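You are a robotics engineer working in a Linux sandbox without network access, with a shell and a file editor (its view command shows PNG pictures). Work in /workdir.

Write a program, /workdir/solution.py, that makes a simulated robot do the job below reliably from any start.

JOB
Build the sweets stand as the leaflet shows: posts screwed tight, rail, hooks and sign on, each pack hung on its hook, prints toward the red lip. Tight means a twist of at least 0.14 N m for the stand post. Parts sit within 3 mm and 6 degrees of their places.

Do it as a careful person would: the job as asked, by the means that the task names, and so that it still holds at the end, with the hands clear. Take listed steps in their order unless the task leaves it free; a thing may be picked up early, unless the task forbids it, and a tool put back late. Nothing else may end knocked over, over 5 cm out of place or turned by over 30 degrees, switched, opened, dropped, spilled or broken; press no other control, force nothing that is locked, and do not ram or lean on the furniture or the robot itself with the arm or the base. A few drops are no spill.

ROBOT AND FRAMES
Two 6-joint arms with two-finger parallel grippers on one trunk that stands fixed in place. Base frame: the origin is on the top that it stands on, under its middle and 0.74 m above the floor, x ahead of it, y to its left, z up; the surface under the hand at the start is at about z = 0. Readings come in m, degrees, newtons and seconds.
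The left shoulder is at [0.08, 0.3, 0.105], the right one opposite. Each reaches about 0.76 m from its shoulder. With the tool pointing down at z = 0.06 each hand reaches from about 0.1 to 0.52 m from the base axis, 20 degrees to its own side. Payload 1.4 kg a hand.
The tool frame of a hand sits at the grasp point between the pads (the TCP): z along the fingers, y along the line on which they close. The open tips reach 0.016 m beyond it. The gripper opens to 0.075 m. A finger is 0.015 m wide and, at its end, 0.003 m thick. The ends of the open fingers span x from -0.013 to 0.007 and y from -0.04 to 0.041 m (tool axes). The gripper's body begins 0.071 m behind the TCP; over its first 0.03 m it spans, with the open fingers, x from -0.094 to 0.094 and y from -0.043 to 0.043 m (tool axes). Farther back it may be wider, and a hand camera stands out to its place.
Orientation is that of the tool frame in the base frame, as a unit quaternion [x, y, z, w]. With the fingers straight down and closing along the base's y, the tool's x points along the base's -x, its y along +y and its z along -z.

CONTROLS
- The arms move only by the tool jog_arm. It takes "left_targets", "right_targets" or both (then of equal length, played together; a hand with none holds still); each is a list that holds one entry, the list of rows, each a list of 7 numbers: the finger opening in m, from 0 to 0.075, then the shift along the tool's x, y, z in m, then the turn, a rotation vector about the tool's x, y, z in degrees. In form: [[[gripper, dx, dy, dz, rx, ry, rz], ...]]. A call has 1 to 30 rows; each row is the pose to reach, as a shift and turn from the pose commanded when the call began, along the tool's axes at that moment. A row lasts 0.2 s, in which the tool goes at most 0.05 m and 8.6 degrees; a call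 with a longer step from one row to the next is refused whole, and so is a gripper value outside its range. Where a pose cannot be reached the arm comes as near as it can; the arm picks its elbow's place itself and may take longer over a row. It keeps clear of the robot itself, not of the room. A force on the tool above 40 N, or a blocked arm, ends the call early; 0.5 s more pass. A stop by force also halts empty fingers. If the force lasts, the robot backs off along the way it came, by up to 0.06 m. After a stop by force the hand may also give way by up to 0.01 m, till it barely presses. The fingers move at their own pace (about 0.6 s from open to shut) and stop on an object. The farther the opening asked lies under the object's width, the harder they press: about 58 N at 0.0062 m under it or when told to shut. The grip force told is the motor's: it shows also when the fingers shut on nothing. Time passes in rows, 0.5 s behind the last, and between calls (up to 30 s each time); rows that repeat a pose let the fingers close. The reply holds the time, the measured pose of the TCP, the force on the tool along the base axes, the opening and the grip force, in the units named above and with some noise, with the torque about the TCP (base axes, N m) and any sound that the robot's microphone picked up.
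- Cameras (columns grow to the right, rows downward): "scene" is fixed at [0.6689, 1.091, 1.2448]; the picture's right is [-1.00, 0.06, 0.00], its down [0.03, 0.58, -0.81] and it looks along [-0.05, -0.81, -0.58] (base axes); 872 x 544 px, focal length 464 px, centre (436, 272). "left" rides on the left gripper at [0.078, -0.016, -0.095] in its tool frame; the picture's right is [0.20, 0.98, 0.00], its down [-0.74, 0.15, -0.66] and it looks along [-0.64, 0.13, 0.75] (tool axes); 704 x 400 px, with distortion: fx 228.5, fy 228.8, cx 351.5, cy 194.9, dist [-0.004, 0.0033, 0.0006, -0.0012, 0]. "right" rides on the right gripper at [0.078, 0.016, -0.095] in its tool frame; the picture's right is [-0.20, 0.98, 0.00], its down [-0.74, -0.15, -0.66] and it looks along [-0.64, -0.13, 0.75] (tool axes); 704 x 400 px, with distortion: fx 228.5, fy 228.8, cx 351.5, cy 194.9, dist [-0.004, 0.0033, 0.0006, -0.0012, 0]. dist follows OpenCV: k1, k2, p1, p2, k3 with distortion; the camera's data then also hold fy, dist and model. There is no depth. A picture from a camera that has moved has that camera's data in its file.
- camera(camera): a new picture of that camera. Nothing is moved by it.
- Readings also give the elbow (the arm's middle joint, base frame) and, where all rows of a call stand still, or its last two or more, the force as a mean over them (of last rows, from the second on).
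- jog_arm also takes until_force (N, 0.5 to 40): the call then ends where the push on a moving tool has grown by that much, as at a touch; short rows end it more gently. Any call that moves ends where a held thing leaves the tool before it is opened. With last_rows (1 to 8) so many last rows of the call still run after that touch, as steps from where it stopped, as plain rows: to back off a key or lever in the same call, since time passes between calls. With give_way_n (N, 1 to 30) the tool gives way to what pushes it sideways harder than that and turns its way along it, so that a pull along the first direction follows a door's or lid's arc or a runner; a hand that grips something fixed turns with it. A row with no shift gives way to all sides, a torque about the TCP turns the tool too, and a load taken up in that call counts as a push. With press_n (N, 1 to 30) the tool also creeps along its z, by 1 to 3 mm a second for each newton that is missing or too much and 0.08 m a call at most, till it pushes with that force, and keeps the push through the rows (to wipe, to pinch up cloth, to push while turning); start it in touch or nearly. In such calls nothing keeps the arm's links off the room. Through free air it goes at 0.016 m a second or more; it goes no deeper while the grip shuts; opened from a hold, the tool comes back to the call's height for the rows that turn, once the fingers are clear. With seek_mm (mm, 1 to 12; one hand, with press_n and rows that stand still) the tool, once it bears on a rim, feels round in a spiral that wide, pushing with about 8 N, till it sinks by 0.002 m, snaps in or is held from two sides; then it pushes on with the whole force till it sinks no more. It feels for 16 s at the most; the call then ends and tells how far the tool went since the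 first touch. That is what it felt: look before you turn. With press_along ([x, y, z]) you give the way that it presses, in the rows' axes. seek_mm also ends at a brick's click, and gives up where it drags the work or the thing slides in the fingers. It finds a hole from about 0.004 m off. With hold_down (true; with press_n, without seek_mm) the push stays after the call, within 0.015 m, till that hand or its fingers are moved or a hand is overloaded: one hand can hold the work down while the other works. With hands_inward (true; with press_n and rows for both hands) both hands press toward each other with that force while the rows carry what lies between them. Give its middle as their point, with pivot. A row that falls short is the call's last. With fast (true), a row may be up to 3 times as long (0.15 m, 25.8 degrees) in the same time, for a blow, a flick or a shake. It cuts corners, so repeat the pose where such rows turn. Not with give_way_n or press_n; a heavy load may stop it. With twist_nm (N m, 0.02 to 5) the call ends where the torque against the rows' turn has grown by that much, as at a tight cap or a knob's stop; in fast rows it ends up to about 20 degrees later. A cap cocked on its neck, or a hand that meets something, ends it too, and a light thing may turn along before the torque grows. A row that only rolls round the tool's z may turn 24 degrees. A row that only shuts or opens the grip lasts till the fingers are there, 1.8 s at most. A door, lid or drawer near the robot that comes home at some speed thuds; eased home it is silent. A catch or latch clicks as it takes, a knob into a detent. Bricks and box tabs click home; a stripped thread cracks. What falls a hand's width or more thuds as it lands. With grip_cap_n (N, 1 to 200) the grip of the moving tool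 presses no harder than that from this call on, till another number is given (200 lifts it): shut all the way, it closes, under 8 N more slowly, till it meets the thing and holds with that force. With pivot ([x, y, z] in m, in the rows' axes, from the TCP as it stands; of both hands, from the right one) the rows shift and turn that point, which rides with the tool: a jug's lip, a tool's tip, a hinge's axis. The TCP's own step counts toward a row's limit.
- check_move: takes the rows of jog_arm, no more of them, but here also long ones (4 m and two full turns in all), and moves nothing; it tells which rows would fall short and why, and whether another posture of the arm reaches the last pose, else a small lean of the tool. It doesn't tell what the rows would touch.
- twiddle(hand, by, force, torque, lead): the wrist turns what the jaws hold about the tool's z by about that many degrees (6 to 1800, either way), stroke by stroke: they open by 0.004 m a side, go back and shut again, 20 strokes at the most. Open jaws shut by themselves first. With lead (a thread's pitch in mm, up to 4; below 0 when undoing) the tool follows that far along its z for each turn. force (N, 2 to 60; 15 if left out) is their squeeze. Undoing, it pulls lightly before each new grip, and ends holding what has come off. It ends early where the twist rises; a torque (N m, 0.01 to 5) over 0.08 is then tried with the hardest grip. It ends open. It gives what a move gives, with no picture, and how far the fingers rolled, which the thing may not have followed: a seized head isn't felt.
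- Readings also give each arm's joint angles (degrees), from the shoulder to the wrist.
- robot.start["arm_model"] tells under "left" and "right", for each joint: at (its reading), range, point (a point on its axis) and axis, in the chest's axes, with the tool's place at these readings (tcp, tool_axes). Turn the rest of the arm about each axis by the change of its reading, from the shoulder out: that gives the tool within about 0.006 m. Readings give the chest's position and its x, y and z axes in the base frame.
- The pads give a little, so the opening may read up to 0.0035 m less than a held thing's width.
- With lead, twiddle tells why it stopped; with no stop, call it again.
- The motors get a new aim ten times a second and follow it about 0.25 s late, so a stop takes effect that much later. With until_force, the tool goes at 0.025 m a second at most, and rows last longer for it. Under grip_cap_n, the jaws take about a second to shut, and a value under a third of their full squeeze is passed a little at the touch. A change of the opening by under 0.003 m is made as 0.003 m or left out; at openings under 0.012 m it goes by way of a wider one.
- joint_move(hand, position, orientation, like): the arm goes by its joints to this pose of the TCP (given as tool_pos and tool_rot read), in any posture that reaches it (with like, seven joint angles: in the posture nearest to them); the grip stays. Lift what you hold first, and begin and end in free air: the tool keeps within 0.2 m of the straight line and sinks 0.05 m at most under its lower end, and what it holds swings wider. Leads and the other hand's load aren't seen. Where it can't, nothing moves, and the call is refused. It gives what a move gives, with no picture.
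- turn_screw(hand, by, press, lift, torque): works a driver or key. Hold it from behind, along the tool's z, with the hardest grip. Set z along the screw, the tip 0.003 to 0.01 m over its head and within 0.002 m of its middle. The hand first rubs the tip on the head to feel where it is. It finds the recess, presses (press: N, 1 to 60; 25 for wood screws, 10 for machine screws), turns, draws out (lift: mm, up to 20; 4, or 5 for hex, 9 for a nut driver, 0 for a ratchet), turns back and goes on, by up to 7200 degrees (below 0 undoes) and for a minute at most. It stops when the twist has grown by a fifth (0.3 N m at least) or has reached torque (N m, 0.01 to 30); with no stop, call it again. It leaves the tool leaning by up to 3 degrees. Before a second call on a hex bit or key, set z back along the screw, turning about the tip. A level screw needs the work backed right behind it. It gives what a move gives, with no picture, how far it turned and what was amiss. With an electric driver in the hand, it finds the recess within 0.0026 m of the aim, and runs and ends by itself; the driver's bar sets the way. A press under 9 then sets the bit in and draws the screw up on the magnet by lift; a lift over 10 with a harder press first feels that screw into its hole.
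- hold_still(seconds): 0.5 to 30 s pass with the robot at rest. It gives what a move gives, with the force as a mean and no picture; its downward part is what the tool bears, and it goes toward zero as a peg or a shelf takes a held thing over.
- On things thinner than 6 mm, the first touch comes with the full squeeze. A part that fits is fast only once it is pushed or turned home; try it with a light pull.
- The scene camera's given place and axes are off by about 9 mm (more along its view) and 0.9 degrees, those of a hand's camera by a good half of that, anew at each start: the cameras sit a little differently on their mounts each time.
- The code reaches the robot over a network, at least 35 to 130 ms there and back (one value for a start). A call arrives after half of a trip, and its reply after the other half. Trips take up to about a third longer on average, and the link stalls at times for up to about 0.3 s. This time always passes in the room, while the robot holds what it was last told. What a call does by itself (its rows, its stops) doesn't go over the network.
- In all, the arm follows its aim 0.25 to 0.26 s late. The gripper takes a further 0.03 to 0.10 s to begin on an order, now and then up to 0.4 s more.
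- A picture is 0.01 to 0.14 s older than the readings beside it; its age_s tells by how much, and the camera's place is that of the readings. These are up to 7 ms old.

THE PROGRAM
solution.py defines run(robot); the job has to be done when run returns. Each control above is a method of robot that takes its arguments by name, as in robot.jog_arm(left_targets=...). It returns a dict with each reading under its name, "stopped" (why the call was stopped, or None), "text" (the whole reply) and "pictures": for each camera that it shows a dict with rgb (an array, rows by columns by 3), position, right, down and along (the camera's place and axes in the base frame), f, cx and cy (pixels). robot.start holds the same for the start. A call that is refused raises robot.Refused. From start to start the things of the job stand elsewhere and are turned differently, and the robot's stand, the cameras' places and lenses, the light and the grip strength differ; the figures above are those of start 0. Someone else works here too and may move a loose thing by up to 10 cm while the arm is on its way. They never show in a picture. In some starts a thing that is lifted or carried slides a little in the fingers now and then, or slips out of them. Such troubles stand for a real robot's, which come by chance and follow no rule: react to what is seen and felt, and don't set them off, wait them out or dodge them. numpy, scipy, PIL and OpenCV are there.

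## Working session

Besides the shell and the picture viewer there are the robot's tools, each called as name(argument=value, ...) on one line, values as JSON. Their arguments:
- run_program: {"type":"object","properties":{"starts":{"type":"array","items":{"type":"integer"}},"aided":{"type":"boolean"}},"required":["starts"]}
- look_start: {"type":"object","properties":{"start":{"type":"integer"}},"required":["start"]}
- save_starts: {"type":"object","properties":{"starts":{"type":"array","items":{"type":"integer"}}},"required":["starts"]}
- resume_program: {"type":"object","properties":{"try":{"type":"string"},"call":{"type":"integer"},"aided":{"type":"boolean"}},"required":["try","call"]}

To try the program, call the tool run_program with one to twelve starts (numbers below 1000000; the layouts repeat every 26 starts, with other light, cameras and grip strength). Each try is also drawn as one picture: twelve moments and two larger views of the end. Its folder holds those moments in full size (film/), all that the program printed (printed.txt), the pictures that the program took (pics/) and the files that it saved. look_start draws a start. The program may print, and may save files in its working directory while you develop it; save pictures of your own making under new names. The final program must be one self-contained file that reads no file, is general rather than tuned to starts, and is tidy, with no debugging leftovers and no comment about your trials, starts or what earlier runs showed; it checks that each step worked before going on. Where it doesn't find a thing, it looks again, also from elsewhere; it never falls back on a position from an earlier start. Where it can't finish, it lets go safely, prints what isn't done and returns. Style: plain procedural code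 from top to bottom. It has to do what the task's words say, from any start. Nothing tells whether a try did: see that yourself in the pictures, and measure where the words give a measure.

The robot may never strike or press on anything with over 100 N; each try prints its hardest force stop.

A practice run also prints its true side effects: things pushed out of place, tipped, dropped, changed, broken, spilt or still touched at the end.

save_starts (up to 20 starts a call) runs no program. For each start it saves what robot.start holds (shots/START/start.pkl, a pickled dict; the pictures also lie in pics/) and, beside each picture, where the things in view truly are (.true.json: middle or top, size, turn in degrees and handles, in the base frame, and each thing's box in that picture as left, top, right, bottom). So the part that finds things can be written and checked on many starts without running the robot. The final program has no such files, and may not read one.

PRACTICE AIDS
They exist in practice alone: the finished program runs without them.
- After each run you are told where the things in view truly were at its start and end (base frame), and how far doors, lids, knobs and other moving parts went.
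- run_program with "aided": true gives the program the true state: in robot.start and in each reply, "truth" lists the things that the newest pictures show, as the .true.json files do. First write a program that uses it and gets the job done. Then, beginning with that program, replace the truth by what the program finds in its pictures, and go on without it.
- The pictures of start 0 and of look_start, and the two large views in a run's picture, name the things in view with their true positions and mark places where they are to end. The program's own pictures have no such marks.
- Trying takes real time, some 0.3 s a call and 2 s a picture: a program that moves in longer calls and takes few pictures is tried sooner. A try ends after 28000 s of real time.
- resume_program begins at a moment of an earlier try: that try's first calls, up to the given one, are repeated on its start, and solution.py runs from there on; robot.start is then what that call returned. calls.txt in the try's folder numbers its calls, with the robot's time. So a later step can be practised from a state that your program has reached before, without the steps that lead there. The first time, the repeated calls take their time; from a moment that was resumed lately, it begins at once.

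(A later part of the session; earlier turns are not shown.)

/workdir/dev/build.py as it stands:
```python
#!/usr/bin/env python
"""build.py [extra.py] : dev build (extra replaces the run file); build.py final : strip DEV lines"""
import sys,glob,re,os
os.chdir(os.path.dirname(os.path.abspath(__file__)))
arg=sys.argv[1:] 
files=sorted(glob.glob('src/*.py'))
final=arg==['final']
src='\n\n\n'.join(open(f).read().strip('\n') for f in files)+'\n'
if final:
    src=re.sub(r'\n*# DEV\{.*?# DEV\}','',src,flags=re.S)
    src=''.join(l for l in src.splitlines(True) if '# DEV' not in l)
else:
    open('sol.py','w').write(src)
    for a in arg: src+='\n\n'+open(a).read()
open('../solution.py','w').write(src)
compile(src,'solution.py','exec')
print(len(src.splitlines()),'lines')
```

run_program(starts=[65,69], aided=true)

```text
start 65: the program ran to its end; ended at 864 s after 573 calls; force stops 0; side effects: none; picture: runs/061_start65/film.png
truly, at the start (base frame, m): hook rail middle [0.325, -0.034, 0.016], turned 89.0 degrees; header sign middle [0.4, -0.034, 0.037], turned 91.0 degrees; display hook middle [0.362, 0.211, 0.028], turned 90.0 degrees; haw flakes pack middle [0.27, -0.279, 0.056], turned 94.0 degrees; display hook middle [0.362, 0.266, 0.028], turned 90.0 degrees; mint drops pack middle [0.355, -0.369, 0.056], turned 87.0 degrees; display hook middle [0.277, 0.211, 0.028], turned 90.0 degrees; ginger candy pack middle [0.27, -0.369, 0.056], turned 92.0 degrees; display hook middle [0.277, 0.266, 0.028], turned 90.0 degrees; plum candy pack middle [0.355, -0.279, 0.056], turned 85.0 degrees; stand post middle [0.17, -0.279, 0.072], turned 90.0 degrees; stand post middle [0.17, 0.211, 0.072], turned 90.0 degrees; hook block middle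 [0.293, 0.238, 0.017], turned 90.0 degrees; spice box middle [0.355, 0.517, 0.035], turned 87.0 degrees; sesame paste jar middle [0.235, 0.52, 0.033], turned 94.0 degrees; sweets stand board middle [0.285, -0.034, 0.004], turned 90.0 degrees
truly, at the end (base frame, m): hook rail middle [0.197, -0.035, 0.122], turned 90.0 degrees; header sign middle [0.197, -0.034, 0.159], turned 90.0 degrees; display hook middle [0.225, 0.081, 0.13], turned 90.0 degrees; haw flakes pack middle [0.237, -0.153, 0.101], turned 89.0 degrees; display hook middle [0.225, 0.004, 0.13], turned 90.0 degrees; mint drops pack middle [0.237, -0.075, 0.102], turned 89.0 degrees; display hook middle [0.225, -0.075, 0.13], turned 90.0 degrees; ginger candy pack middle [0.236, 0.004, 0.101], turned 90.0 degrees; display hook middle [0.225, -0.152, 0.13], turned 90.0 degrees; stand post middle [0.197, -0.199, 0.082], turned 98.0 degrees; stand post middle [0.197, 0.131, 0.082], turned 81.0 degrees; hook block middle [0.292, 0.238, 0.017], turned 90.0 degrees; spice box middle [0.355, 0.517, 0.035], turned 87.0 degrees; sesame paste jar middle [0.235, 0.52, 0.033], turned 94.0 degrees; sweets stand board middle [0.284, -0.034, 0.004], turned 90.0 degrees; stand foot middle [0.224, -0.034, 0.019], turned 90.0 degrees

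start 69: the program ran to its end; ended at 825 s after 557 calls; force stops 0; side effects: none; picture: runs/061_start69/film.png
truly, at the start (base frame, m): hook rail middle [0.325, -0.034, 0.016], turned 89.0 degrees; header sign middle [0.4, -0.034, 0.037], turned 91.0 degrees; display hook middle [0.362, 0.211, 0.028], turned 90.0 degrees; haw flakes pack middle [0.27, -0.279, 0.056], turned 94.0 degrees; display hook middle [0.362, 0.266, 0.028], turned 90.0 degrees; mint drops pack middle [0.355, -0.369, 0.056], turned 87.0 degrees; display hook middle [0.277, 0.211, 0.028], turned 90.0 degrees; ginger candy pack middle [0.27, -0.369, 0.056], turned 92.0 degrees; display hook middle [0.277, 0.266, 0.028], turned 90.0 degrees; plum candy pack middle [0.355, -0.279, 0.056], turned 85.0 degrees; stand post middle [0.17, -0.279, 0.072], turned 90.0 degrees; stand post middle [0.17, 0.211, 0.072], turned 90.0 degrees; hook block middle [0.293, 0.238, 0.017], turned 90.0 degrees; spice box middle [0.355, 0.517, 0.035], turned 87.0 degrees; sesame paste jar middle [0.235, 0.52, 0.033], turned 94.0 degrees; sweets stand board middle [0.285, -0.034, 0.004], turned 90.0 degrees
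truly, at the end (base frame, m): hook rail middle [0.198, -0.034, 0.122], turned 90.0 degrees; header sign middle [0.197, -0.035, 0.159], turned 90.0 degrees; display hook middle [0.226, 0.082, 0.13], turned 90.0 degrees; haw flakes pack middle [0.236, -0.151, 0.101], turned 90.0 degrees; display hook middle [0.226, 0.004, 0.13], turned 90.0 degrees; display hook middle [0.226, -0.073, 0.13], turned 90.0 degrees; ginger candy pack middle [0.237, 0.004, 0.101], turned 90.0 degrees; display hook middle [0.225, -0.151, 0.13], turned 90.0 degrees; plum candy pack middle [0.238, 0.082, 0.102], turned 91.0 degrees; stand post middle [0.198, -0.199, 0.082], turned 93.0 degrees; stand post middle [0.198, 0.131, 0.082], turned 106.0 degrees; hook block middle [0.292, 0.238, 0.017], turned 90.0 degrees; spice box middle [0.355, 0.517, 0.035], turned 87.0 degrees; sesame paste jar middle [0.235, 0.52, 0.033], turned 94.0 degrees; sweets stand board middle [0.285, -0.034, 0.004], turned 90.0 degrees; stand foot middle [0.224, -0.034, 0.019], turned 90.0 degrees
```

```bash
cd /workdir; for s in 65 69; do echo "== $s"; cat runs/061_start$s/printed.txt | head -20; done; cd dev; ./build.py final; python lint.py; awk 'length>120' ../solution.py; cp ../solution.py final_v3.py
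```

```text
== 65
== 69
1837 lines
unused ['run']
unread fields set()
[]
```

View /workdir/runs/061_start65/film.png

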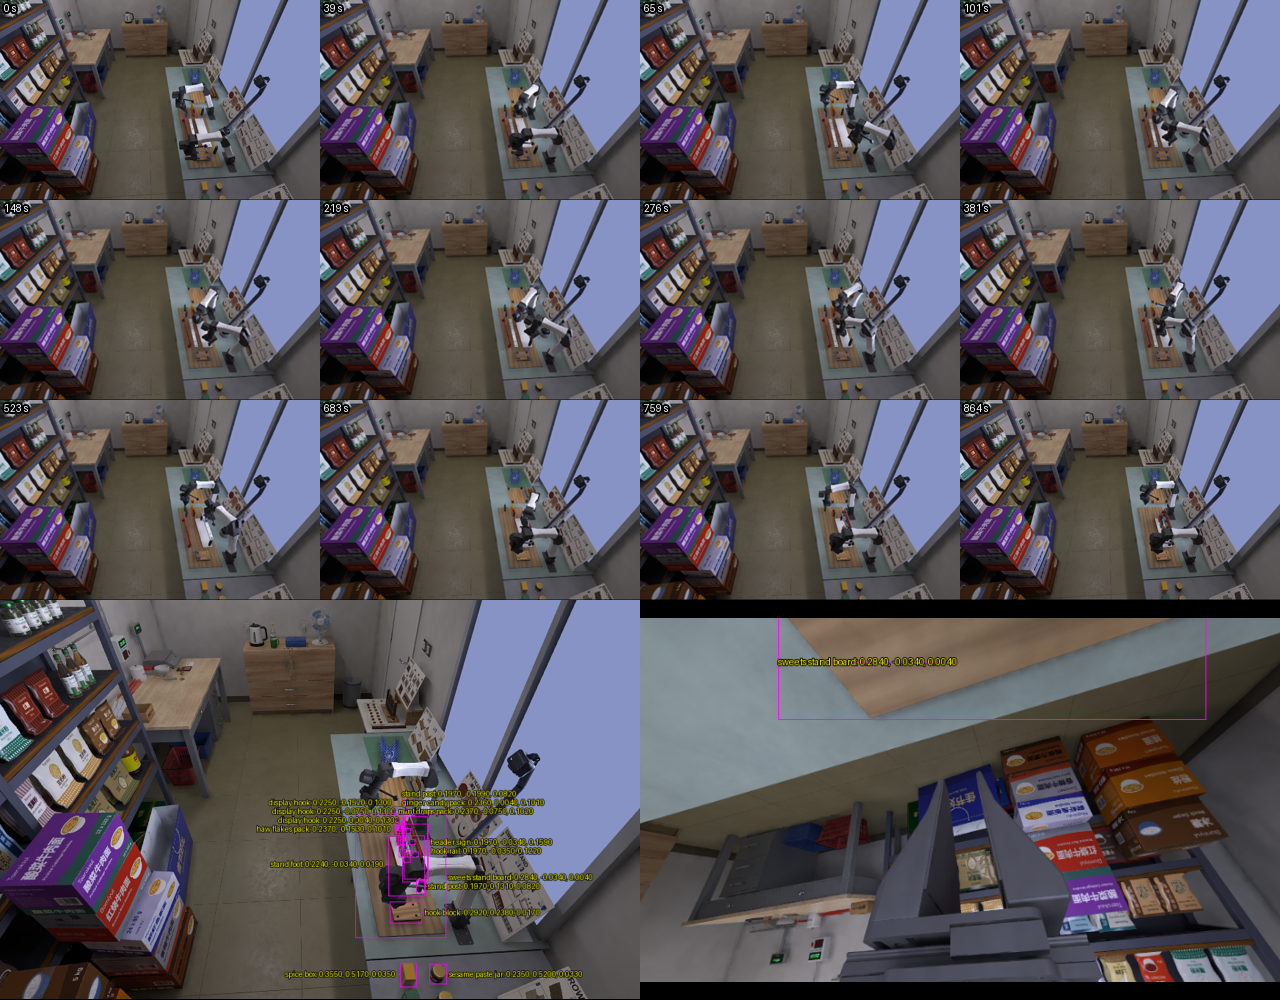

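run_program(starts=[71,72,73,74,75,76,77,78,79,80])

```text
start 71: the program ran to its end; ended at 868 s after 568 calls; force stops 0; side effects: none; picture: runs/062_start71/film.png
truly, at the start (base frame, m): hook rail middle [0.325, -0.034, 0.016], turned 89.0 degrees; header sign middle [0.4, -0.034, 0.037], turned 91.0 degrees; display hook middle [0.362, 0.211, 0.028], turned 90.0 degrees; haw flakes pack middle [0.27, -0.279, 0.056], turned 94.0 degrees; display hook middle [0.362, 0.266, 0.028], turned 90.0 degrees; mint drops pack middle [0.355, -0.369, 0.056], turned 87.0 degrees; display hook middle [0.277, 0.211, 0.028], turned 90.0 degrees; ginger candy pack middle [0.27, -0.369, 0.056], turned 92.0 degrees; display hook middle [0.277, 0.266, 0.028], turned 90.0 degrees; plum candy pack middle [0.355, -0.279, 0.056], turned 85.0 degrees; stand post middle [0.17, -0.279, 0.072], turned 92.0 degrees; stand post middle [0.17, 0.211, 0.072], turned 90.0 degrees; hook block middle [0.293, 0.238, 0.017], turned 90.0 degrees; spice box middle [0.355, 0.517, 0.035], turned 87.0 degrees; sesame paste jar middle [0.235, 0.52, 0.033], turned 94.0 degrees; sweets stand board middle [0.285, -0.034, 0.004], turned 90.0 degrees
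truly, at the end (base frame, m): hook rail middle [0.198, -0.034, 0.122], turned 90.0 degrees; header sign middle [0.197, -0.034, 0.159], turned 90.0 degrees; display hook middle [0.226, 0.005, 0.13], turned 90.0 degrees; haw flakes pack middle [0.238, -0.152, 0.101], turned 90.0 degrees; display hook middle [0.226, 0.083, 0.13], turned 90.0 degrees; display hook middle [0.226, -0.073, 0.13], turned 90.0 degrees; ginger candy pack middle [0.238, 0.005, 0.102], turned 91.0 degrees; display hook middle [0.226, -0.151, 0.13], turned 90.0 degrees; plum candy pack middle [0.237, 0.083, 0.101], turned 91.0 degrees; stand post middle [0.198, -0.199, 0.082], turned 86.0 degrees; stand post middle [0.198, 0.131, 0.082], turned 94.0 degrees; hook block middle [0.292, 0.238, 0.017], turned 90.0 degrees; spice box middle [0.355, 0.517, 0.035], turned 87.0 degrees; sesame paste jar middle [0.235, 0.52, 0.033], turned 94.0 degrees; sweets stand board middle [0.285, -0.034, 0.004], turned 90.0 degrees; stand foot middle [0.224, -0.034, 0.019], turned 90.0 degrees

start 72: the program ran to its end; ended at 887 s after 582 calls; force stops 0; side effects: none; picture: runs/062_start72/film.png
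truly, at the start (base frame, m): hook rail middle [0.325, -0.034, 0.016], turned 89.0 degrees; header sign middle [0.4, -0.034, 0.037], turned 91.0 degrees; display hook middle [0.362, 0.211, 0.028], turned 90.0 degrees; haw flakes pack middle [0.27, -0.279, 0.056], turned 94.0 degrees; display hook middle [0.362, 0.266, 0.028], turned 90.0 degrees; mint drops pack middle [0.355, -0.369, 0.056], turned 87.0 degrees; display hook middle [0.277, 0.211, 0.028], turned 90.0 degrees; ginger candy pack middle [0.27, -0.369, 0.056], turned 92.0 degrees; display hook middle [0.277, 0.266, 0.028], turned 90.0 degrees; plum candy pack middle [0.355, -0.279, 0.056], turned 85.0 degrees; stand post middle [0.17, -0.279, 0.072], turned 90.0 degrees; stand post middle [0.17, 0.211, 0.072], turned 90.0 degrees; hook block middle [0.293, 0.238, 0.017], turned 90.0 degrees; spice box middle [0.355, 0.517, 0.035], turned 87.0 degrees; sesame paste jar middle [0.235, 0.52, 0.033], turned 94.0 degrees; sweets stand board middle [0.285, -0.034, 0.004], turned 90.0 degrees
truly, at the end (base frame, m): hook rail middle [0.197, -0.034, 0.122], turned 90.0 degrees; header sign middle [0.197, -0.034, 0.159], turned 90.0 degrees; display hook middle [0.225, 0.083, 0.13], turned 90.0 degrees; haw flakes pack middle [0.236, -0.151, 0.101], turned 90.0 degrees; display hook middle [0.225, 0.005, 0.13], turned 90.0 degrees; mint drops pack middle [0.237, -0.073, 0.101], turned 90.0 degrees; display hook middle [0.225, -0.073, 0.13], turned 90.0 degrees; ginger candy pack middle [0.237, 0.005, 0.102], turned 90.0 degrees; display hook middle [0.225, -0.151, 0.13], turned 90.0 degrees; stand post middle [0.197, -0.2, 0.082], turned 88.0 degrees; stand post middle [0.197, 0.13, 0.082], turned 91.0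 degrees; hook block middle [0.292, 0.238, 0.017], turned 90.0 degrees; spice box middle [0.355, 0.517, 0.035], turned 87.0 degrees; sesame paste jar middle [0.235, 0.52, 0.033], turned 94.0 degrees; sweets stand board middle [0.284, -0.034, 0.004], turned 90.0 degrees; stand foot middle [0.223, -0.034, 0.019], turned 90.0 degrees
Trouble: the rail has slipped out of the fingers

start 73: the program ran to its end; ended at 857 s after 543 calls; force stops 0; side effects: none; picture: runs/062_start73/film.png
truly, at the start (base frame, m): hook rail middle [0.325, -0.034, 0.016], turned 89.0 degrees; header sign middle [0.4, -0.034, 0.037], turned 91.0 degrees; display hook middle [0.362, 0.211, 0.028], turned 90.0 degrees; haw flakes pack middle [0.27, -0.279, 0.056], turned 94.0 degrees; display hook middle [0.362, 0.266, 0.028], turned 90.0 degrees; mint drops pack middle [0.355, -0.369, 0.056], turned 87.0 degrees; ginger candy pack middle [0.27, -0.369, 0.056], turned 92.0 degrees; plum candy pack middle [0.355, -0.279, 0.056], turned 85.0 degrees; stand post middle [0.17, -0.279, 0.072], turned 90.0 degrees; hook block middle [0.293, 0.238, 0.017], turned 90.0 degrees; spice box middle [0.355, 0.517, 0.035], turned 87.0 degrees; sesame paste jar middle [0.235, 0.52, 0.033], turned 94.0 degrees; sweets stand board middle [0.285, -0.034, 0.004], turned 90.0 degrees; stand foot middle [0.225, -0.034, 0.019], turned 90.0 degrees; tea box middle [0.365, 0.62, 0.038], turned 96.0 degrees; bag tray middle [0.145, -0.625, 0.022], turned 90.0 degrees
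truly, at the end (base frame, m): hook rail middle [0.198, -0.035, 0.122], turned 90.0 degrees; header sign middle [0.197, -0.035, 0.159], turned 90.0 degrees; display hook middle [0.226, 0.004, 0.13], turned 90.0 degrees; haw flakes pack middle [0.237, -0.152, 0.101], turned 90.0 degrees; display hook middle [0.226, 0.081, 0.13], turned 90.0 degrees; mint drops pack middle [0.238, -0.074, 0.101], turned 91.0 degrees; display hook middle [0.225, -0.074, 0.13], turned 90.0 degrees; ginger candy pack middle [0.237, 0.004, 0.101], turned 90.0 degrees; display hook middle [0.225, -0.152, 0.13], turned 90.0 degrees; plum candy pack middle [0.238, 0.081, 0.102], turned 90.0 degrees; stand post middle [0.197, -0.2, 0.082], turned 98.0 degrees; stand post middle [0.197, 0.13, 0.082], turned 78.0 degrees; hook block middle [0.292, 0.238, 0.017], turned 90.0 degrees; spice box middle [0.355, 0.517, 0.035], turned 87.0 degrees; sesame paste jar middle [0.235, 0.52, 0.033], turned 94.0 degrees; sweets stand board middle [0.284, -0.035, 0.004], turned 90.0 degrees

start 74: the program ran to its end; ended at 840 s after 563 calls; force stops 0; side effects: none; picture: runs/062_start74/film.png
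truly, at the start (base frame, m): hook rail middle [0.325, -0.034, 0.016], turned 89.0 degrees; header sign middle [0.4, -0.034, 0.037], turned 91.0 degrees; display hook middle [0.362, 0.211, 0.028], turned 90.0 degrees; haw flakes pack middle [0.27, -0.279, 0.056], turned 94.0 degrees; display hook middle [0.362, 0.266, 0.028], turned 90.0 degrees; mint drops pack middle [0.355, -0.369, 0.056], turned 87.0 degrees; ginger candy pack middle [0.27, -0.369, 0.056], turned 92.0 degrees; display hook middle [0.277, 0.266, 0.028], turned 90.0 degrees; plum candy pack middle [0.355, -0.279, 0.056], turned 85.0 degrees; stand post middle [0.17, -0.279, 0.072], turned 90.0 degrees; stand post middle [0.17, 0.211, 0.072], turned 90.0 degrees; hook block middle [0.293, 0.238, 0.017], turned 90.0 degrees; spice box middle [0.355, 0.517, 0.035], turned 87.0 degrees; sesame paste jar middle [0.235, 0.52, 0.033], turned 94.0 degrees; sweets stand board middle [0.285, -0.034, 0.004], turned 90.0 degrees; stand foot middle [0.225, -0.034, 0.019], turned 90.0 degrees
truly, at the end (base frame, m): hook rail middle [0.198, -0.035, 0.122], turned 90.0 degrees; header sign middle [0.197, -0.034, 0.159], turned 90.0 degrees; display hook middle [0.226, 0.004, 0.13], turned 90.0 degrees; haw flakes pack middle [0.238, -0.151, 0.101], turned 90.0 degrees; display hook middle [0.226, 0.082, 0.13], turned 90.0 degrees; mint drops pack middle [0.237, -0.074, 0.101], turned 90.0 degrees; display hook middle [0.226, -0.074, 0.13], turned 90.0 degrees; ginger candy pack middle [0.238, 0.003, 0.102], turned 91.0 degrees; display hook middle [0.226, -0.152, 0.13], turned 90.0 degrees; plum candy pack middle [0.237, 0.081, 0.102], turned 90.0 degrees; stand post middle [0.198, -0.2, 0.082], turned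 94.0 degrees; stand post middle [0.197, 0.13, 0.082], turned 94.0 degrees; hook block middle [0.292, 0.238, 0.017], turned 90.0 degrees; spice box middle [0.355, 0.517, 0.035], turned 87.0 degrees; sesame paste jar middle [0.235, 0.52, 0.033], turned 94.0 degrees; sweets stand board middle [0.284, -0.035, 0.004], turned 90.0 degrees

start 75: the program ran to its end; ended at 856 s after 594 calls; force stops 0; side effects: none; picture: runs/062_start75/film.png
truly, at the start (base frame, m): hook rail middle [0.325, -0.034, 0.016], turned 89.0 degrees; header sign middle [0.4, -0.034, 0.037], turned 91.0 degrees; display hook middle [0.362, 0.211, 0.028], turned 90.0 degrees; haw flakes pack middle [0.27, -0.279, 0.056], turned 94.0 degrees; display hook middle [0.362, 0.266, 0.028], turned 90.0 degrees; mint drops pack middle [0.355, -0.369, 0.056], turned 87.0 degrees; display hook middle [0.277, 0.211, 0.028], turned 90.0 degrees; ginger candy pack middle [0.27, -0.369, 0.056], turned 92.0 degrees; display hook middle [0.277, 0.266, 0.028], turned 90.0 degrees; plum candy pack middle [0.355, -0.279, 0.056], turned 85.0 degrees; stand post middle [0.17, -0.279, 0.072], turned 90.0 degrees; stand post middle [0.17, 0.211, 0.072], turned 90.0 degrees; hook block middle [0.293, 0.238, 0.017], turned 90.0 degrees; spice box middle [0.355, 0.517, 0.035], turned 87.0 degrees; sesame paste jar middle [0.235, 0.52, 0.033], turned 94.0 degrees; sweets stand board middle [0.285, -0.034, 0.004], turned 90.0 degrees
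truly, at the end (base frame, m): hook rail middle [0.198, -0.034, 0.122], turned 90.0 degrees; header sign middle [0.197, -0.035, 0.159], turned 90.0 degrees; display hook middle [0.226, 0.005, 0.13], turned 90.0 degrees; haw flakes pack middle [0.239, -0.151, 0.101], turned 90.0 degrees; display hook middle [0.226, 0.083, 0.13], turned 90.0 degrees; mint drops pack middle [0.237, -0.072, 0.101], turned 90.0 degrees; display hook middle [0.226, -0.072, 0.13], turned 90.0 degrees; ginger candy pack middle [0.238, 0.005, 0.102], turned 89.0 degrees; display hook middle [0.226, -0.151, 0.13], turned 90.0 degrees; stand post middle [0.198, -0.199, 0.082], turned 105.0 degrees; stand post middle [0.198, 0.131, 0.082], turned 89.0 degrees; hook block middle [0.292, 0.238, 0.017], turned 90.0 degrees; spice box middle [0.355, 0.517, 0.035], turned 87.0 degrees; sesame paste jar middle [0.235, 0.52, 0.033], turned 94.0 degrees; sweets stand board middle [0.285, -0.034, 0.004], turned 90.0 degrees; stand foot middle [0.224, -0.034, 0.019], turned 90.0 degrees

start 76: the program ran to its end; ended at 895 s after 620 calls; force stops 0; side effects: none; picture: runs/062_start76/film.png
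truly, at the start (base frame, m): hook rail middle [0.325, -0.034, 0.016], turned 89.0 degrees; header sign middle [0.4, -0.034, 0.037], turned 91.0 degrees; display hook middle [0.362, 0.211, 0.028], turned 90.0 degrees; haw flakes pack middle [0.27, -0.279, 0.056], turned 94.0 degrees; display hook middle [0.362, 0.266, 0.028], turned 90.0 degrees; mint drops pack middle [0.355, -0.369, 0.056], turned 87.0 degrees; ginger candy pack middle [0.27, -0.369, 0.056], turned 92.0 degrees; display hook middle [0.277, 0.266, 0.028], turned 90.0 degrees; plum candy pack middle [0.355, -0.279, 0.056], turned 85.0 degrees; stand post middle [0.17, -0.279, 0.072], turned 90.0 degrees; stand post middle [0.17, 0.211, 0.072], turned 90.0 degrees; hook block middle [0.293, 0.238, 0.017], turned 90.0 degrees; spice box middle [0.355, 0.517, 0.035], turned 87.0 degrees; sesame paste jar middle [0.235, 0.52, 0.033], turned 94.0 degrees; sweets stand board middle [0.285, -0.034, 0.004], turned 90.0 degrees; stand foot middle [0.225, -0.034, 0.019], turned 90.0 degrees
truly, at the end (base frame, m): hook rail middle [0.198, -0.035, 0.122], turned 90.0 degrees; header sign middle [0.197, -0.034, 0.159], turned 90.0 degrees; display hook middle [0.226, 0.082, 0.13], turned 90.0 degrees; haw flakes pack middle [0.237, -0.152, 0.101], turned 90.0 degrees; display hook middle [0.226, 0.005, 0.13], turned 90.0 degrees; mint drops pack middle [0.237, -0.074, 0.101], turned 90.0 degrees; display hook middle [0.226, -0.074, 0.13], turned 90.0 degrees; ginger candy pack middle [0.237, 0.005, 0.101], turned 90.0 degrees; display hook middle [0.226, -0.152, 0.13], turned 90.0 degrees; plum candy pack middle [0.238, 0.082, 0.102], turned 90.0 degrees; stand post middle [0.197, -0.2, 0.082], turned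 77.0 degrees; stand post middle [0.197, 0.13, 0.082], turned 79.0 degrees; hook block middle [0.291, 0.238, 0.017], turned 90.0 degrees; spice box middle [0.355, 0.517, 0.035], turned 87.0 degrees; sesame paste jar middle [0.235, 0.52, 0.033], turned 94.0 degrees; sweets stand board middle [0.284, -0.035, 0.004], turned 90.0 degrees

start 77: the program ran to its end; ended at 858 s after 579 calls; force stops 0; side effects: none; picture: runs/062_start77/film.png
truly, at the start (base frame, m): hook rail middle [0.325, -0.034, 0.016], turned 89.0 degrees; header sign middle [0.4, -0.034, 0.037], turned 91.0 degrees; display hook middle [0.362, 0.211, 0.028], turned 90.0 degrees; haw flakes pack middle [0.27, -0.279, 0.056], turned 94.0 degrees; display hook middle [0.362, 0.266, 0.028], turned 90.0 degrees; mint drops pack middle [0.355, -0.369, 0.056], turned 87.0 degrees; ginger candy pack middle [0.27, -0.369, 0.056], turned 92.0 degrees; plum candy pack middle [0.355, -0.279, 0.056], turned 85.0 degrees; stand post middle [0.17, -0.279, 0.072], turned 90.0 degrees; stand post middle [0.17, 0.211, 0.072], turned 90.0 degrees; hook block middle [0.293, 0.238, 0.017], turned 90.0 degrees; spice box middle [0.355, 0.517, 0.035], turned 87.0 degrees; sesame paste jar middle [0.235, 0.52, 0.033], turned 94.0 degrees; sweets stand board middle [0.285, -0.034, 0.004], turned 90.0 degrees; stand foot middle [0.225, -0.034, 0.019], turned 90.0 degrees; tea box middle [0.365, 0.62, 0.038], turned 96.0 degrees
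truly, at the end (base frame, m): hook rail middle [0.198, -0.035, 0.122], turned 90.0 degrees; header sign middle [0.197, -0.034, 0.159], turned 90.0 degrees; display hook middle [0.226, 0.081, 0.13], turned 90.0 degrees; haw flakes pack middle [0.238, -0.152, 0.101], turned 90.0 degrees; display hook middle [0.226, -0.075, 0.13], turned 90.0 degrees; mint drops pack middle [0.237, -0.075, 0.101], turned 89.0 degrees; display hook middle [0.226, 0.004, 0.13], turned 90.0 degrees; ginger candy pack middle [0.237, 0.005, 0.101], turned 90.0 degrees; display hook middle [0.225, -0.152, 0.13], turned 90.0 degrees; plum candy pack middle [0.239, 0.081, 0.102], turned 90.0 degrees; stand post middle [0.198, -0.199, 0.082], turned 81.0 degrees; stand post middle [0.198, 0.131, 0.082], turned 96.0 degrees; hook block middle [0.292, 0.238, 0.017], turned 90.0 degrees; spice box middle [0.355, 0.517, 0.035], turned 87.0 degrees; sesame paste jar middle [0.235, 0.52, 0.033], turned 94.0 degrees; sweets stand board middle [0.285, -0.034, 0.004], turned 90.0 degrees

start 78: the program ran to its end; ended at 855 s after 583 calls; force stops 0; side effects: none; picture: runs/062_start78/film.png
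truly, at the start (base frame, m): hook rail middle [0.325, -0.034, 0.016], turned 89.0 degrees; header sign middle [0.4, -0.034, 0.037], turned 91.0 degrees; display hook middle [0.362, 0.211, 0.028], turned 90.0 degrees; haw flakes pack middle [0.27, -0.279, 0.056], turned 94.0 degrees; display hook middle [0.362, 0.266, 0.028], turned 90.0 degrees; mint drops pack middle [0.355, -0.369, 0.056], turned 87.0 degrees; display hook middle [0.277, 0.211, 0.028], turned 90.0 degrees; ginger candy pack middle [0.27, -0.369, 0.056], turned 92.0 degrees; display hook middle [0.277, 0.266, 0.028], turned 90.0 degrees; plum candy pack middle [0.355, -0.279, 0.056], turned 85.0 degrees; stand post middle [0.17, -0.279, 0.072], turned 89.0 degrees; stand post middle [0.17, 0.211, 0.072], turned 90.0 degrees; hook block middle [0.293, 0.238, 0.017], turned 90.0 degrees; spice box middle [0.355, 0.517, 0.035], turned 87.0 degrees; sesame paste jar middle [0.235, 0.52, 0.033], turned 94.0 degrees; sweets stand board middle [0.285, -0.034, 0.004], turned 90.0 degrees
truly, at the end (base frame, m): hook rail middle [0.198, -0.034, 0.122], turned 90.0 degrees; header sign middle [0.197, -0.035, 0.159], turned 90.0 degrees; display hook middle [0.226, 0.005, 0.13], turned 90.0 degrees; haw flakes pack middle [0.236, -0.151, 0.101], turned 89.0 degrees; display hook middle [0.225, 0.083, 0.13], turned 90.0 degrees; mint drops pack middle [0.236, -0.073, 0.101], turned 90.0 degrees; display hook middle [0.226, -0.073, 0.13], turned 90.0 degrees; ginger candy pack middle [0.237, 0.005, 0.101], turned 90.0 degrees; display hook middle [0.226, -0.151, 0.13], turned 90.0 degrees; stand post middle [0.197, -0.199, 0.082], turned 94.0 degrees; stand post middle [0.197, 0.131, 0.082], turned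 81.0 degrees; hook block middle [0.291, 0.238, 0.017], turned 90.0 degrees; spice box middle [0.355, 0.517, 0.035], turned 87.0 degrees; sesame paste jar middle [0.235, 0.52, 0.033], turned 94.0 degrees; sweets stand board middle [0.284, -0.034, 0.004], turned 90.0 degrees; stand foot middle [0.223, -0.034, 0.019], turned 90.0 degrees

start 79: the program ran to its end; ended at 875 s after 544 calls; force stops 0; side effects: none; picture: runs/062_start79/film.png
truly, at the start (base frame, m): hook rail middle [0.325, -0.034, 0.016], turned 89.0 degrees; header sign middle [0.4, -0.034, 0.037], turned 91.0 degrees; display hook middle [0.362, 0.211, 0.028], turned 90.0 degrees; haw flakes pack middle [0.27, -0.279, 0.056], turned 94.0 degrees; display hook middle [0.362, 0.266, 0.028], turned 90.0 degrees; mint drops pack middle [0.355, -0.369, 0.056], turned 87.0 degrees; display hook middle [0.277, 0.211, 0.028], turned 90.0 degrees; ginger candy pack middle [0.27, -0.369, 0.056], turned 92.0 degrees; display hook middle [0.277, 0.266, 0.028], turned 90.0 degrees; plum candy pack middle [0.355, -0.279, 0.056], turned 85.0 degrees; stand post middle [0.17, -0.279, 0.072], turned 90.0 degrees; stand post middle [0.17, 0.211, 0.072], turned 90.0 degrees; hook block middle [0.293, 0.238, 0.017], turned 90.0 degrees; spice box middle [0.355, 0.517, 0.035], turned 87.0 degrees; sesame paste jar middle [0.235, 0.52, 0.033], turned 94.0 degrees; sweets stand board middle [0.285, -0.034, 0.004], turned 90.0 degrees
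truly, at the end (base frame, m): hook rail middle [0.198, -0.035, 0.122], turned 90.0 degrees; header sign middle [0.197, -0.035, 0.159], turned 90.0 degrees; display hook middle [0.226, 0.004, 0.13], turned 90.0 degrees; haw flakes pack middle [0.236, -0.152, 0.101], turned 90.0 degrees; display hook middle [0.226, 0.082, 0.13], turned 90.0 degrees; display hook middle [0.225, -0.074, 0.13], turned 90.0 degrees; ginger candy pack middle [0.236, 0.004, 0.101], turned 91.0 degrees; display hook middle [0.225, -0.152, 0.13], turned 90.0 degrees; plum candy pack middle [0.237, 0.082, 0.102], turned 90.0 degrees; stand post middle [0.197, -0.2, 0.082], turned 110.0 degrees; stand post middle [0.197, 0.13, 0.082], turned 79.0 degrees; hook block middle [0.292, 0.238, 0.017], turned 90.0 degrees; spice box middle [0.355, 0.517, 0.035], turned 87.0 degrees; sesame paste jar middle [0.235, 0.52, 0.033], turned 94.0 degrees; sweets stand board middle [0.284, -0.035, 0.004], turned 90.0 degrees; stand foot middle [0.224, -0.035, 0.019], turned 90.0 degrees

start 80: the program ran to its end; ended at 889 s after 568 calls; force stops 0; side effects: none; picture: runs/062_start80/film.png
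truly, at the start (base frame, m): hook rail middle [0.325, -0.034, 0.016], turned 89.0 degrees; header sign middle [0.4, -0.034, 0.037], turned 91.0 degrees; display hook middle [0.362, 0.211, 0.028], turned 90.0 degrees; haw flakes pack middle [0.27, -0.279, 0.056], turned 94.0 degrees; display hook middle [0.362, 0.266, 0.028], turned 90.0 degrees; mint drops pack middle [0.355, -0.369, 0.056], turned 87.0 degrees; display hook middle [0.277, 0.211, 0.028], turned 90.0 degrees; ginger candy pack middle [0.27, -0.369, 0.056], turned 92.0 degrees; display hook middle [0.277, 0.266, 0.028], turned 90.0 degrees; plum candy pack middle [0.355, -0.279, 0.056], turned 85.0 degrees; stand post middle [0.17, -0.278, 0.072], turned 86.0 degrees; stand post middle [0.17, 0.211, 0.072], turned 90.0 degrees; hook block middle [0.293, 0.238, 0.017], turned 90.0 degrees; spice box middle [0.355, 0.517, 0.035], turned 87.0 degrees; sesame paste jar middle [0.235, 0.52, 0.033], turned 94.0 degrees; sweets stand board middle [0.285, -0.034, 0.004], turned 90.0 degrees
truly, at the end (base frame, m): hook rail middle [0.198, -0.035, 0.122], turned 90.0 degrees; header sign middle [0.198, -0.034, 0.159], turned 90.0 degrees; display hook middle [0.226, 0.004, 0.13], turned 90.0 degrees; haw flakes pack middle [0.237, -0.152, 0.101], turned 90.0 degrees; display hook middle [0.226, 0.082, 0.13], turned 90.0 degrees; display hook middle [0.226, -0.074, 0.13], turned 90.0 degrees; ginger candy pack middle [0.238, 0.005, 0.102], turned 90.0 degrees; display hook middle [0.226, -0.152, 0.13], turned 90.0 degrees; plum candy pack middle [0.238, 0.082, 0.102], turned 90.0 degrees; stand post middle [0.198, -0.2, 0.082], turned 78.0 degrees; stand post middle [0.198, 0.13, 0.082], turned 88.0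 degrees; hook block middle [0.292, 0.238, 0.017], turned 90.0 degrees; spice box middle [0.355, 0.517, 0.035], turned 87.0 degrees; sesame paste jar middle [0.235, 0.52, 0.033], turned 94.0 degrees; sweets stand board middle [0.285, -0.035, 0.004], turned 90.0 degrees; stand foot middle [0.224, -0.035, 0.019], turned 90.0 degrees
```

```bash
cd /workdir; cat dev/pm.py; for s in 71 72 73 74 75 76 77 78 79 80; do echo "== $s: $(cat runs/062_start$s/printed.txt)"; ls runs/062_start$s/pics/*.png runs/062_start$s/pics/*.jpg 2>/dev/null | tail -4 | tr '\n' ' '; echo; done; ls runs/062_start71 runs/062_start71/film
```

```text
#!/usr/bin/env python
"""pm.py file... : montage of pictures -> v/a.png (COLS env)"""
import cv2,numpy as np,sys,os
C=int(os.environ.get('COLS',3));W=1536//C;H=W*400//704;I=[]
for f in sys.argv[1:]:
    im=cv2.resize(cv2.imread(f),(W,H),interpolation=cv2.INTER_AREA)
    if os.environ.get('R'): im=np.ascontiguousarray(im[::-1,::-1])
    cv2.putText(im,f.split('/')[-3][-7:]+' '+f.split('/')[-1][:-4],(5,18),0,.55,(0,255,255),2);I.append(im)
while len(I)%C:I.append(I[0]*0)
cv2.imwrite('/workdir/v/a.png',np.vstack([np.hstack(I[i:i+C]) for i in range(0,len(I),C)]))
== 71: 
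runs/062_start71/pics/607_right.png runs/062_start71/pics/610_right.png runs/062_start71/pics/614_right.png runs/062_start71/pics/617_right.png 
== 72: Trouble: the rail has slipped out of the fingers
runs/062_start72/pics/623_right.png runs/062_start72/pics/625_right.png runs/062_start72/pics/627_right.png runs/062_start72/pics/631_right.png 
== 73: 
runs/062_start73/pics/584_right.png runs/062_start73/pics/587_right.png runs/062_start73/pics/590_right.png runs/062_start73/pics/593_right.png 
== 74: 
runs/062_start74/pics/601_right.png runs/062_start74/pics/605_right.png runs/062_start74/pics/607_right.png runs/062_start74/pics/610_right.png 
== 75: 
runs/062_start75/pics/636_right.png runs/062_start75/pics/639_right.png runs/062_start75/pics/641_right.png runs/062_start75/pics/643_right.png 
== 76: 
runs/062_start76/pics/661_right.png runs/062_start76/pics/664_right.png runs/062_start76/pics/666_right.png runs/062_start76/pics/669_right.png 
== 77: 
runs/062_start77/pics/620_right.png runs/062_start77/pics/624_right.png runs/062_start77/pics/626_right.png runs/062_start77/pics/629_right.png 
== 78: 
runs/062_start78/pics/624_right.png runs/062_start78/pics/627_right.png runs/062_start78/pics/629_right.png runs/062_start78/pics/632_right.png 
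== 79: 
runs/062_start79/pics/586_right.png runs/062_start79/pics/588_right.png runs/062_start79/pics/590_right.png runs/062_start79/pics/593_right.png 
== 80: 
runs/062_start80/pics/608_right.png runs/062_start80/pics/612_right.png runs/062_start80/pics/615_right.png runs/062_start80/pics/617_right.png 
runs/062_start71:
calls.txt
film
film.png
pics
printed.txt
solution.py

runs/062_start71/film:
00_0s.png
01_40s.png
02_65s.png
03_105s.png
04_153s.png
05_198s.png
06_274s.png
07_350s.png
08_493s.png
09_677s.png
10_752s.png
11_868s.png
```

```bash
cd /workdir; F=""; for s in 71 72 73 74 75 76 77 78 79 80; do F="$F $(ls runs/062_start$s/pics/*.png | tail -1)"; done; R=1 dev/pm.py $F
```

```text
(no output)
```

View /workdir/v/a.png

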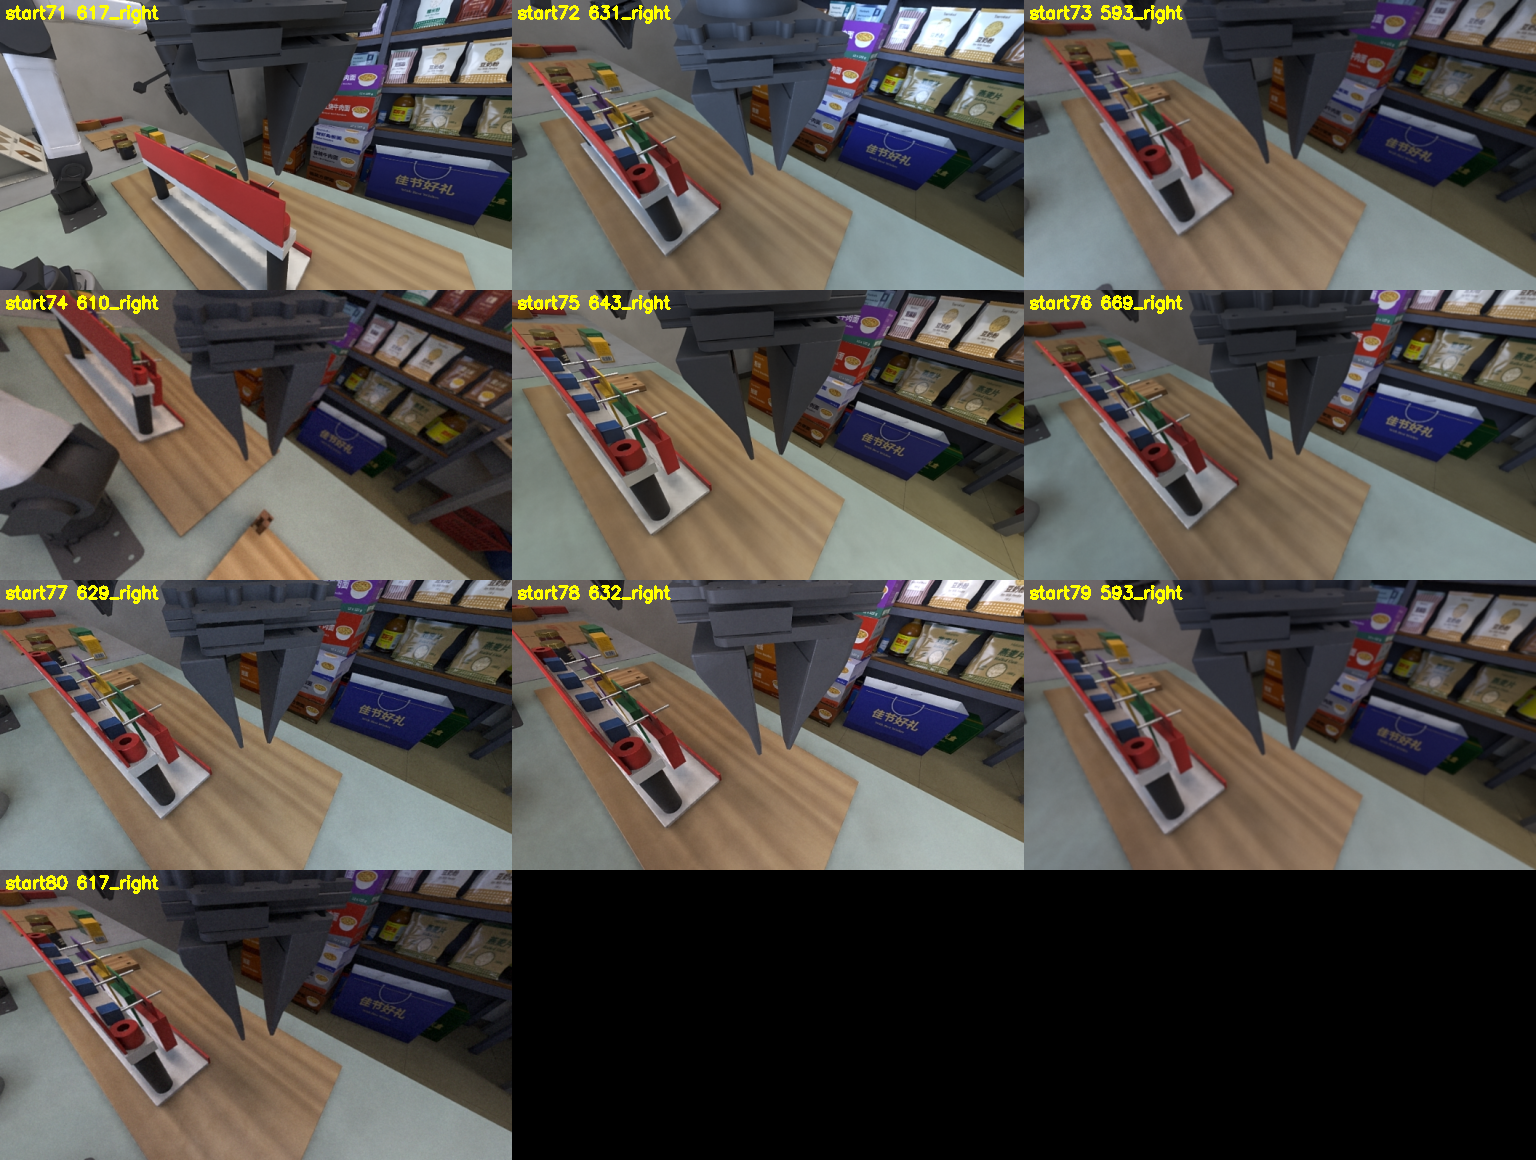

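```bash
cd /workdir; F=$(ls runs/062_start71/pics/*.png | tail -24); COLS=4 R=1 dev/pm.py $F
```

```text
(no output)
```

View /workdir/v/a.png

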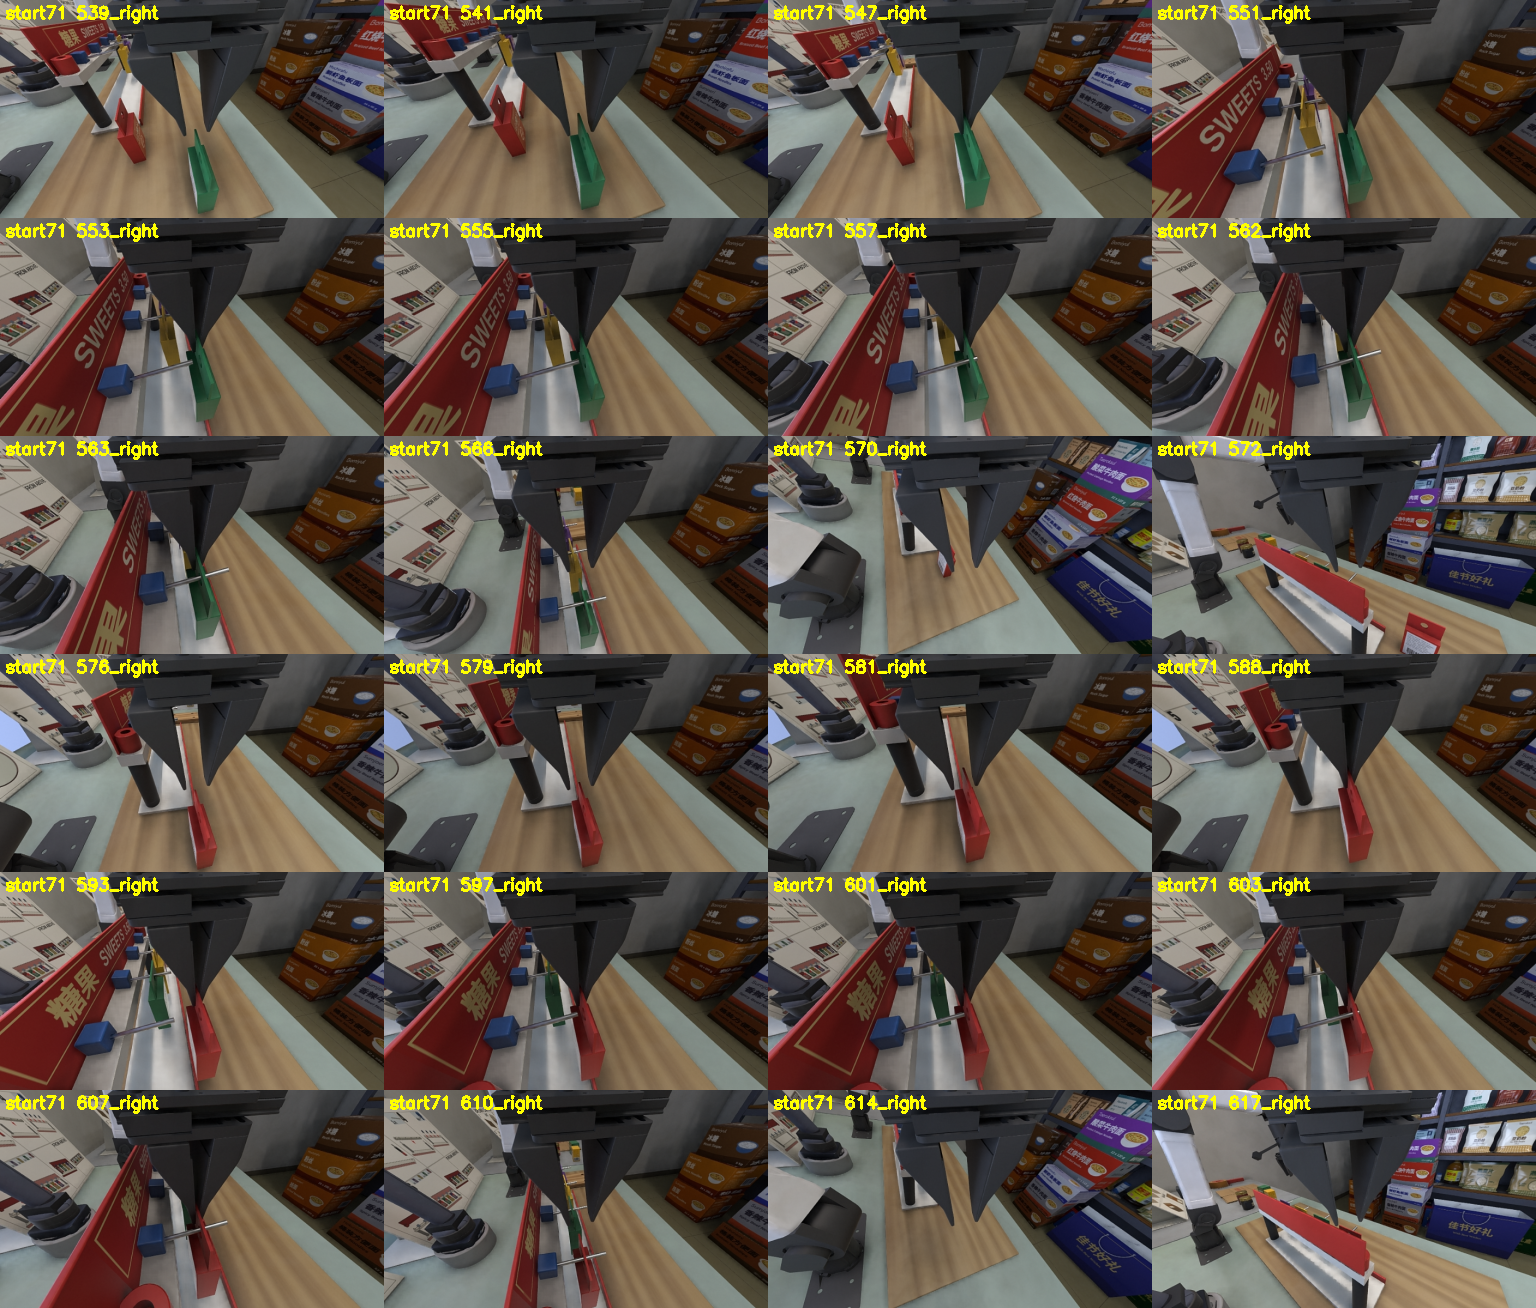

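```bash
cd /workdir; tail -45 runs/062_start71/calls.txt | cut -c1-200; ls runs/062_start71/pics | tail -4; cat runs/062_start71/pics/593_right.json 2>/dev/null | head -30
```

```text
524 816.3 s jog_arm
525 816.5 s camera
526 817.6 s jog_arm
527 818.6 s jog_arm
528 818.8 s camera
529 820.1 s jog_arm
530 820.3 s camera
531 821.5 s jog_arm
532 822.5 s jog_arm
533 823.5 s jog_arm
534 824.6 s jog_arm
535 826.6 s jog_arm
536 828.2 s jog_arm
537 828.3 s camera
538 831.5 s jog_arm
539 833.4 s jog_arm
540 835.0 s jog_arm
541 835.1 s camera
542 836.7 s jog_arm
543 837.7 s jog_arm
544 838.7 s jog_arm
545 838.9 s camera
546 840.2 s jog_arm
547 841.2 s jog_arm
548 842.2 s jog_arm
549 842.3 s camera
550 844.1 s jog_arm
551 844.2 s camera
552 845.9 s jog_arm
553 847.4 s jog_arm
554 848.4 s jog_arm
555 848.5 s camera
556 850.0 s jog_arm
557 852.9 s jog_arm
558 853.0 s camera
559 854.7 s jog_arm
560 857.3 s jog_arm
561 858.4 s jog_arm
562 858.5 s camera
563 862.4 s jog_arm
564 863.4 s jog_arm
565 863.5 s camera
566 864.6 s joint_move
567 865.5 s joint_move
568 868.3 s jog_arm
614_right.json
614_right.png
617_right.json
617_right.png
{"position": [0.2522, -0.2263, 0.234], "right": [-0.9611, 0.2732, 0.0419], "down": [0.1961, 0.5673, 0.7999], "along": [0.1947, 0.7769, -0.5987], "f": 228.5, "cx": 351.5, "cy": 194.9, "fy": 228.8, "dist": [-0.004, 0.0033, 0.0006, -0.0012, 0], "model": "radial", "age_s": 0.026}
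```

```bash
cd /workdir; cat > dev/faces.py <<'E'
import cv2,numpy as np,glob,json,sys
H={'purple':(120,160),'yellow':(18,32),'green':(60,100),'red':(172,186)}
rows=[]
for d in sys.argv[1:]:
    fs=sorted(glob.glob(d+'/pics/*.png'),key=lambda f:int(f.split('/')[-1].split('_')[0]))[-75:]
    best={}
    for f in fs:
        j=json.load(open(f[:-4]+'.json'))
        if j['position'][2]<0.215: continue
        im=cv2.imread(f)[::-1,::-1]
        h=cv2.cvtColor(np.ascontiguousarray(im[270:370,300:410]),cv2.COLOR_BGR2HSV).astype(int)
        for c,(a,b) in H.items():
            m=(((h[...,0]-a)%180)<=b-a)&(h[...,1]>(130 if c in('yellow','red') else 70))
            if m.mean()>0.22 and c not in best and (c!='red' or 'green' in best) and j['position'][2]<0.26: best[c]=(f,im)
    r=[]
    for c in H:
        if c in best:
            f,im=best[c];t=np.ascontiguousarray(im[205:395,250:442]);t=cv2.convertScaleAbs(t,alpha=1.4)
            cv2.putText(t,d[-2:]+' '+f.split('/')[-1][:-4],(3,13),0,.42,(0,255,255),1)
        else: t=np.zeros((190,192,3),np.uint8)
        r.append(t)
    rows.append(np.hstack(r))
if len(rows)%2: rows.append(rows[0]*0)
cv2.imwrite('/workdir/v/a.png',np.vstack([np.hstack(rows[i:i+2]) for i in range(0,len(rows),2)]))
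E
python dev/faces.py runs/062_start{71..80}
```

```text
(no output)
```

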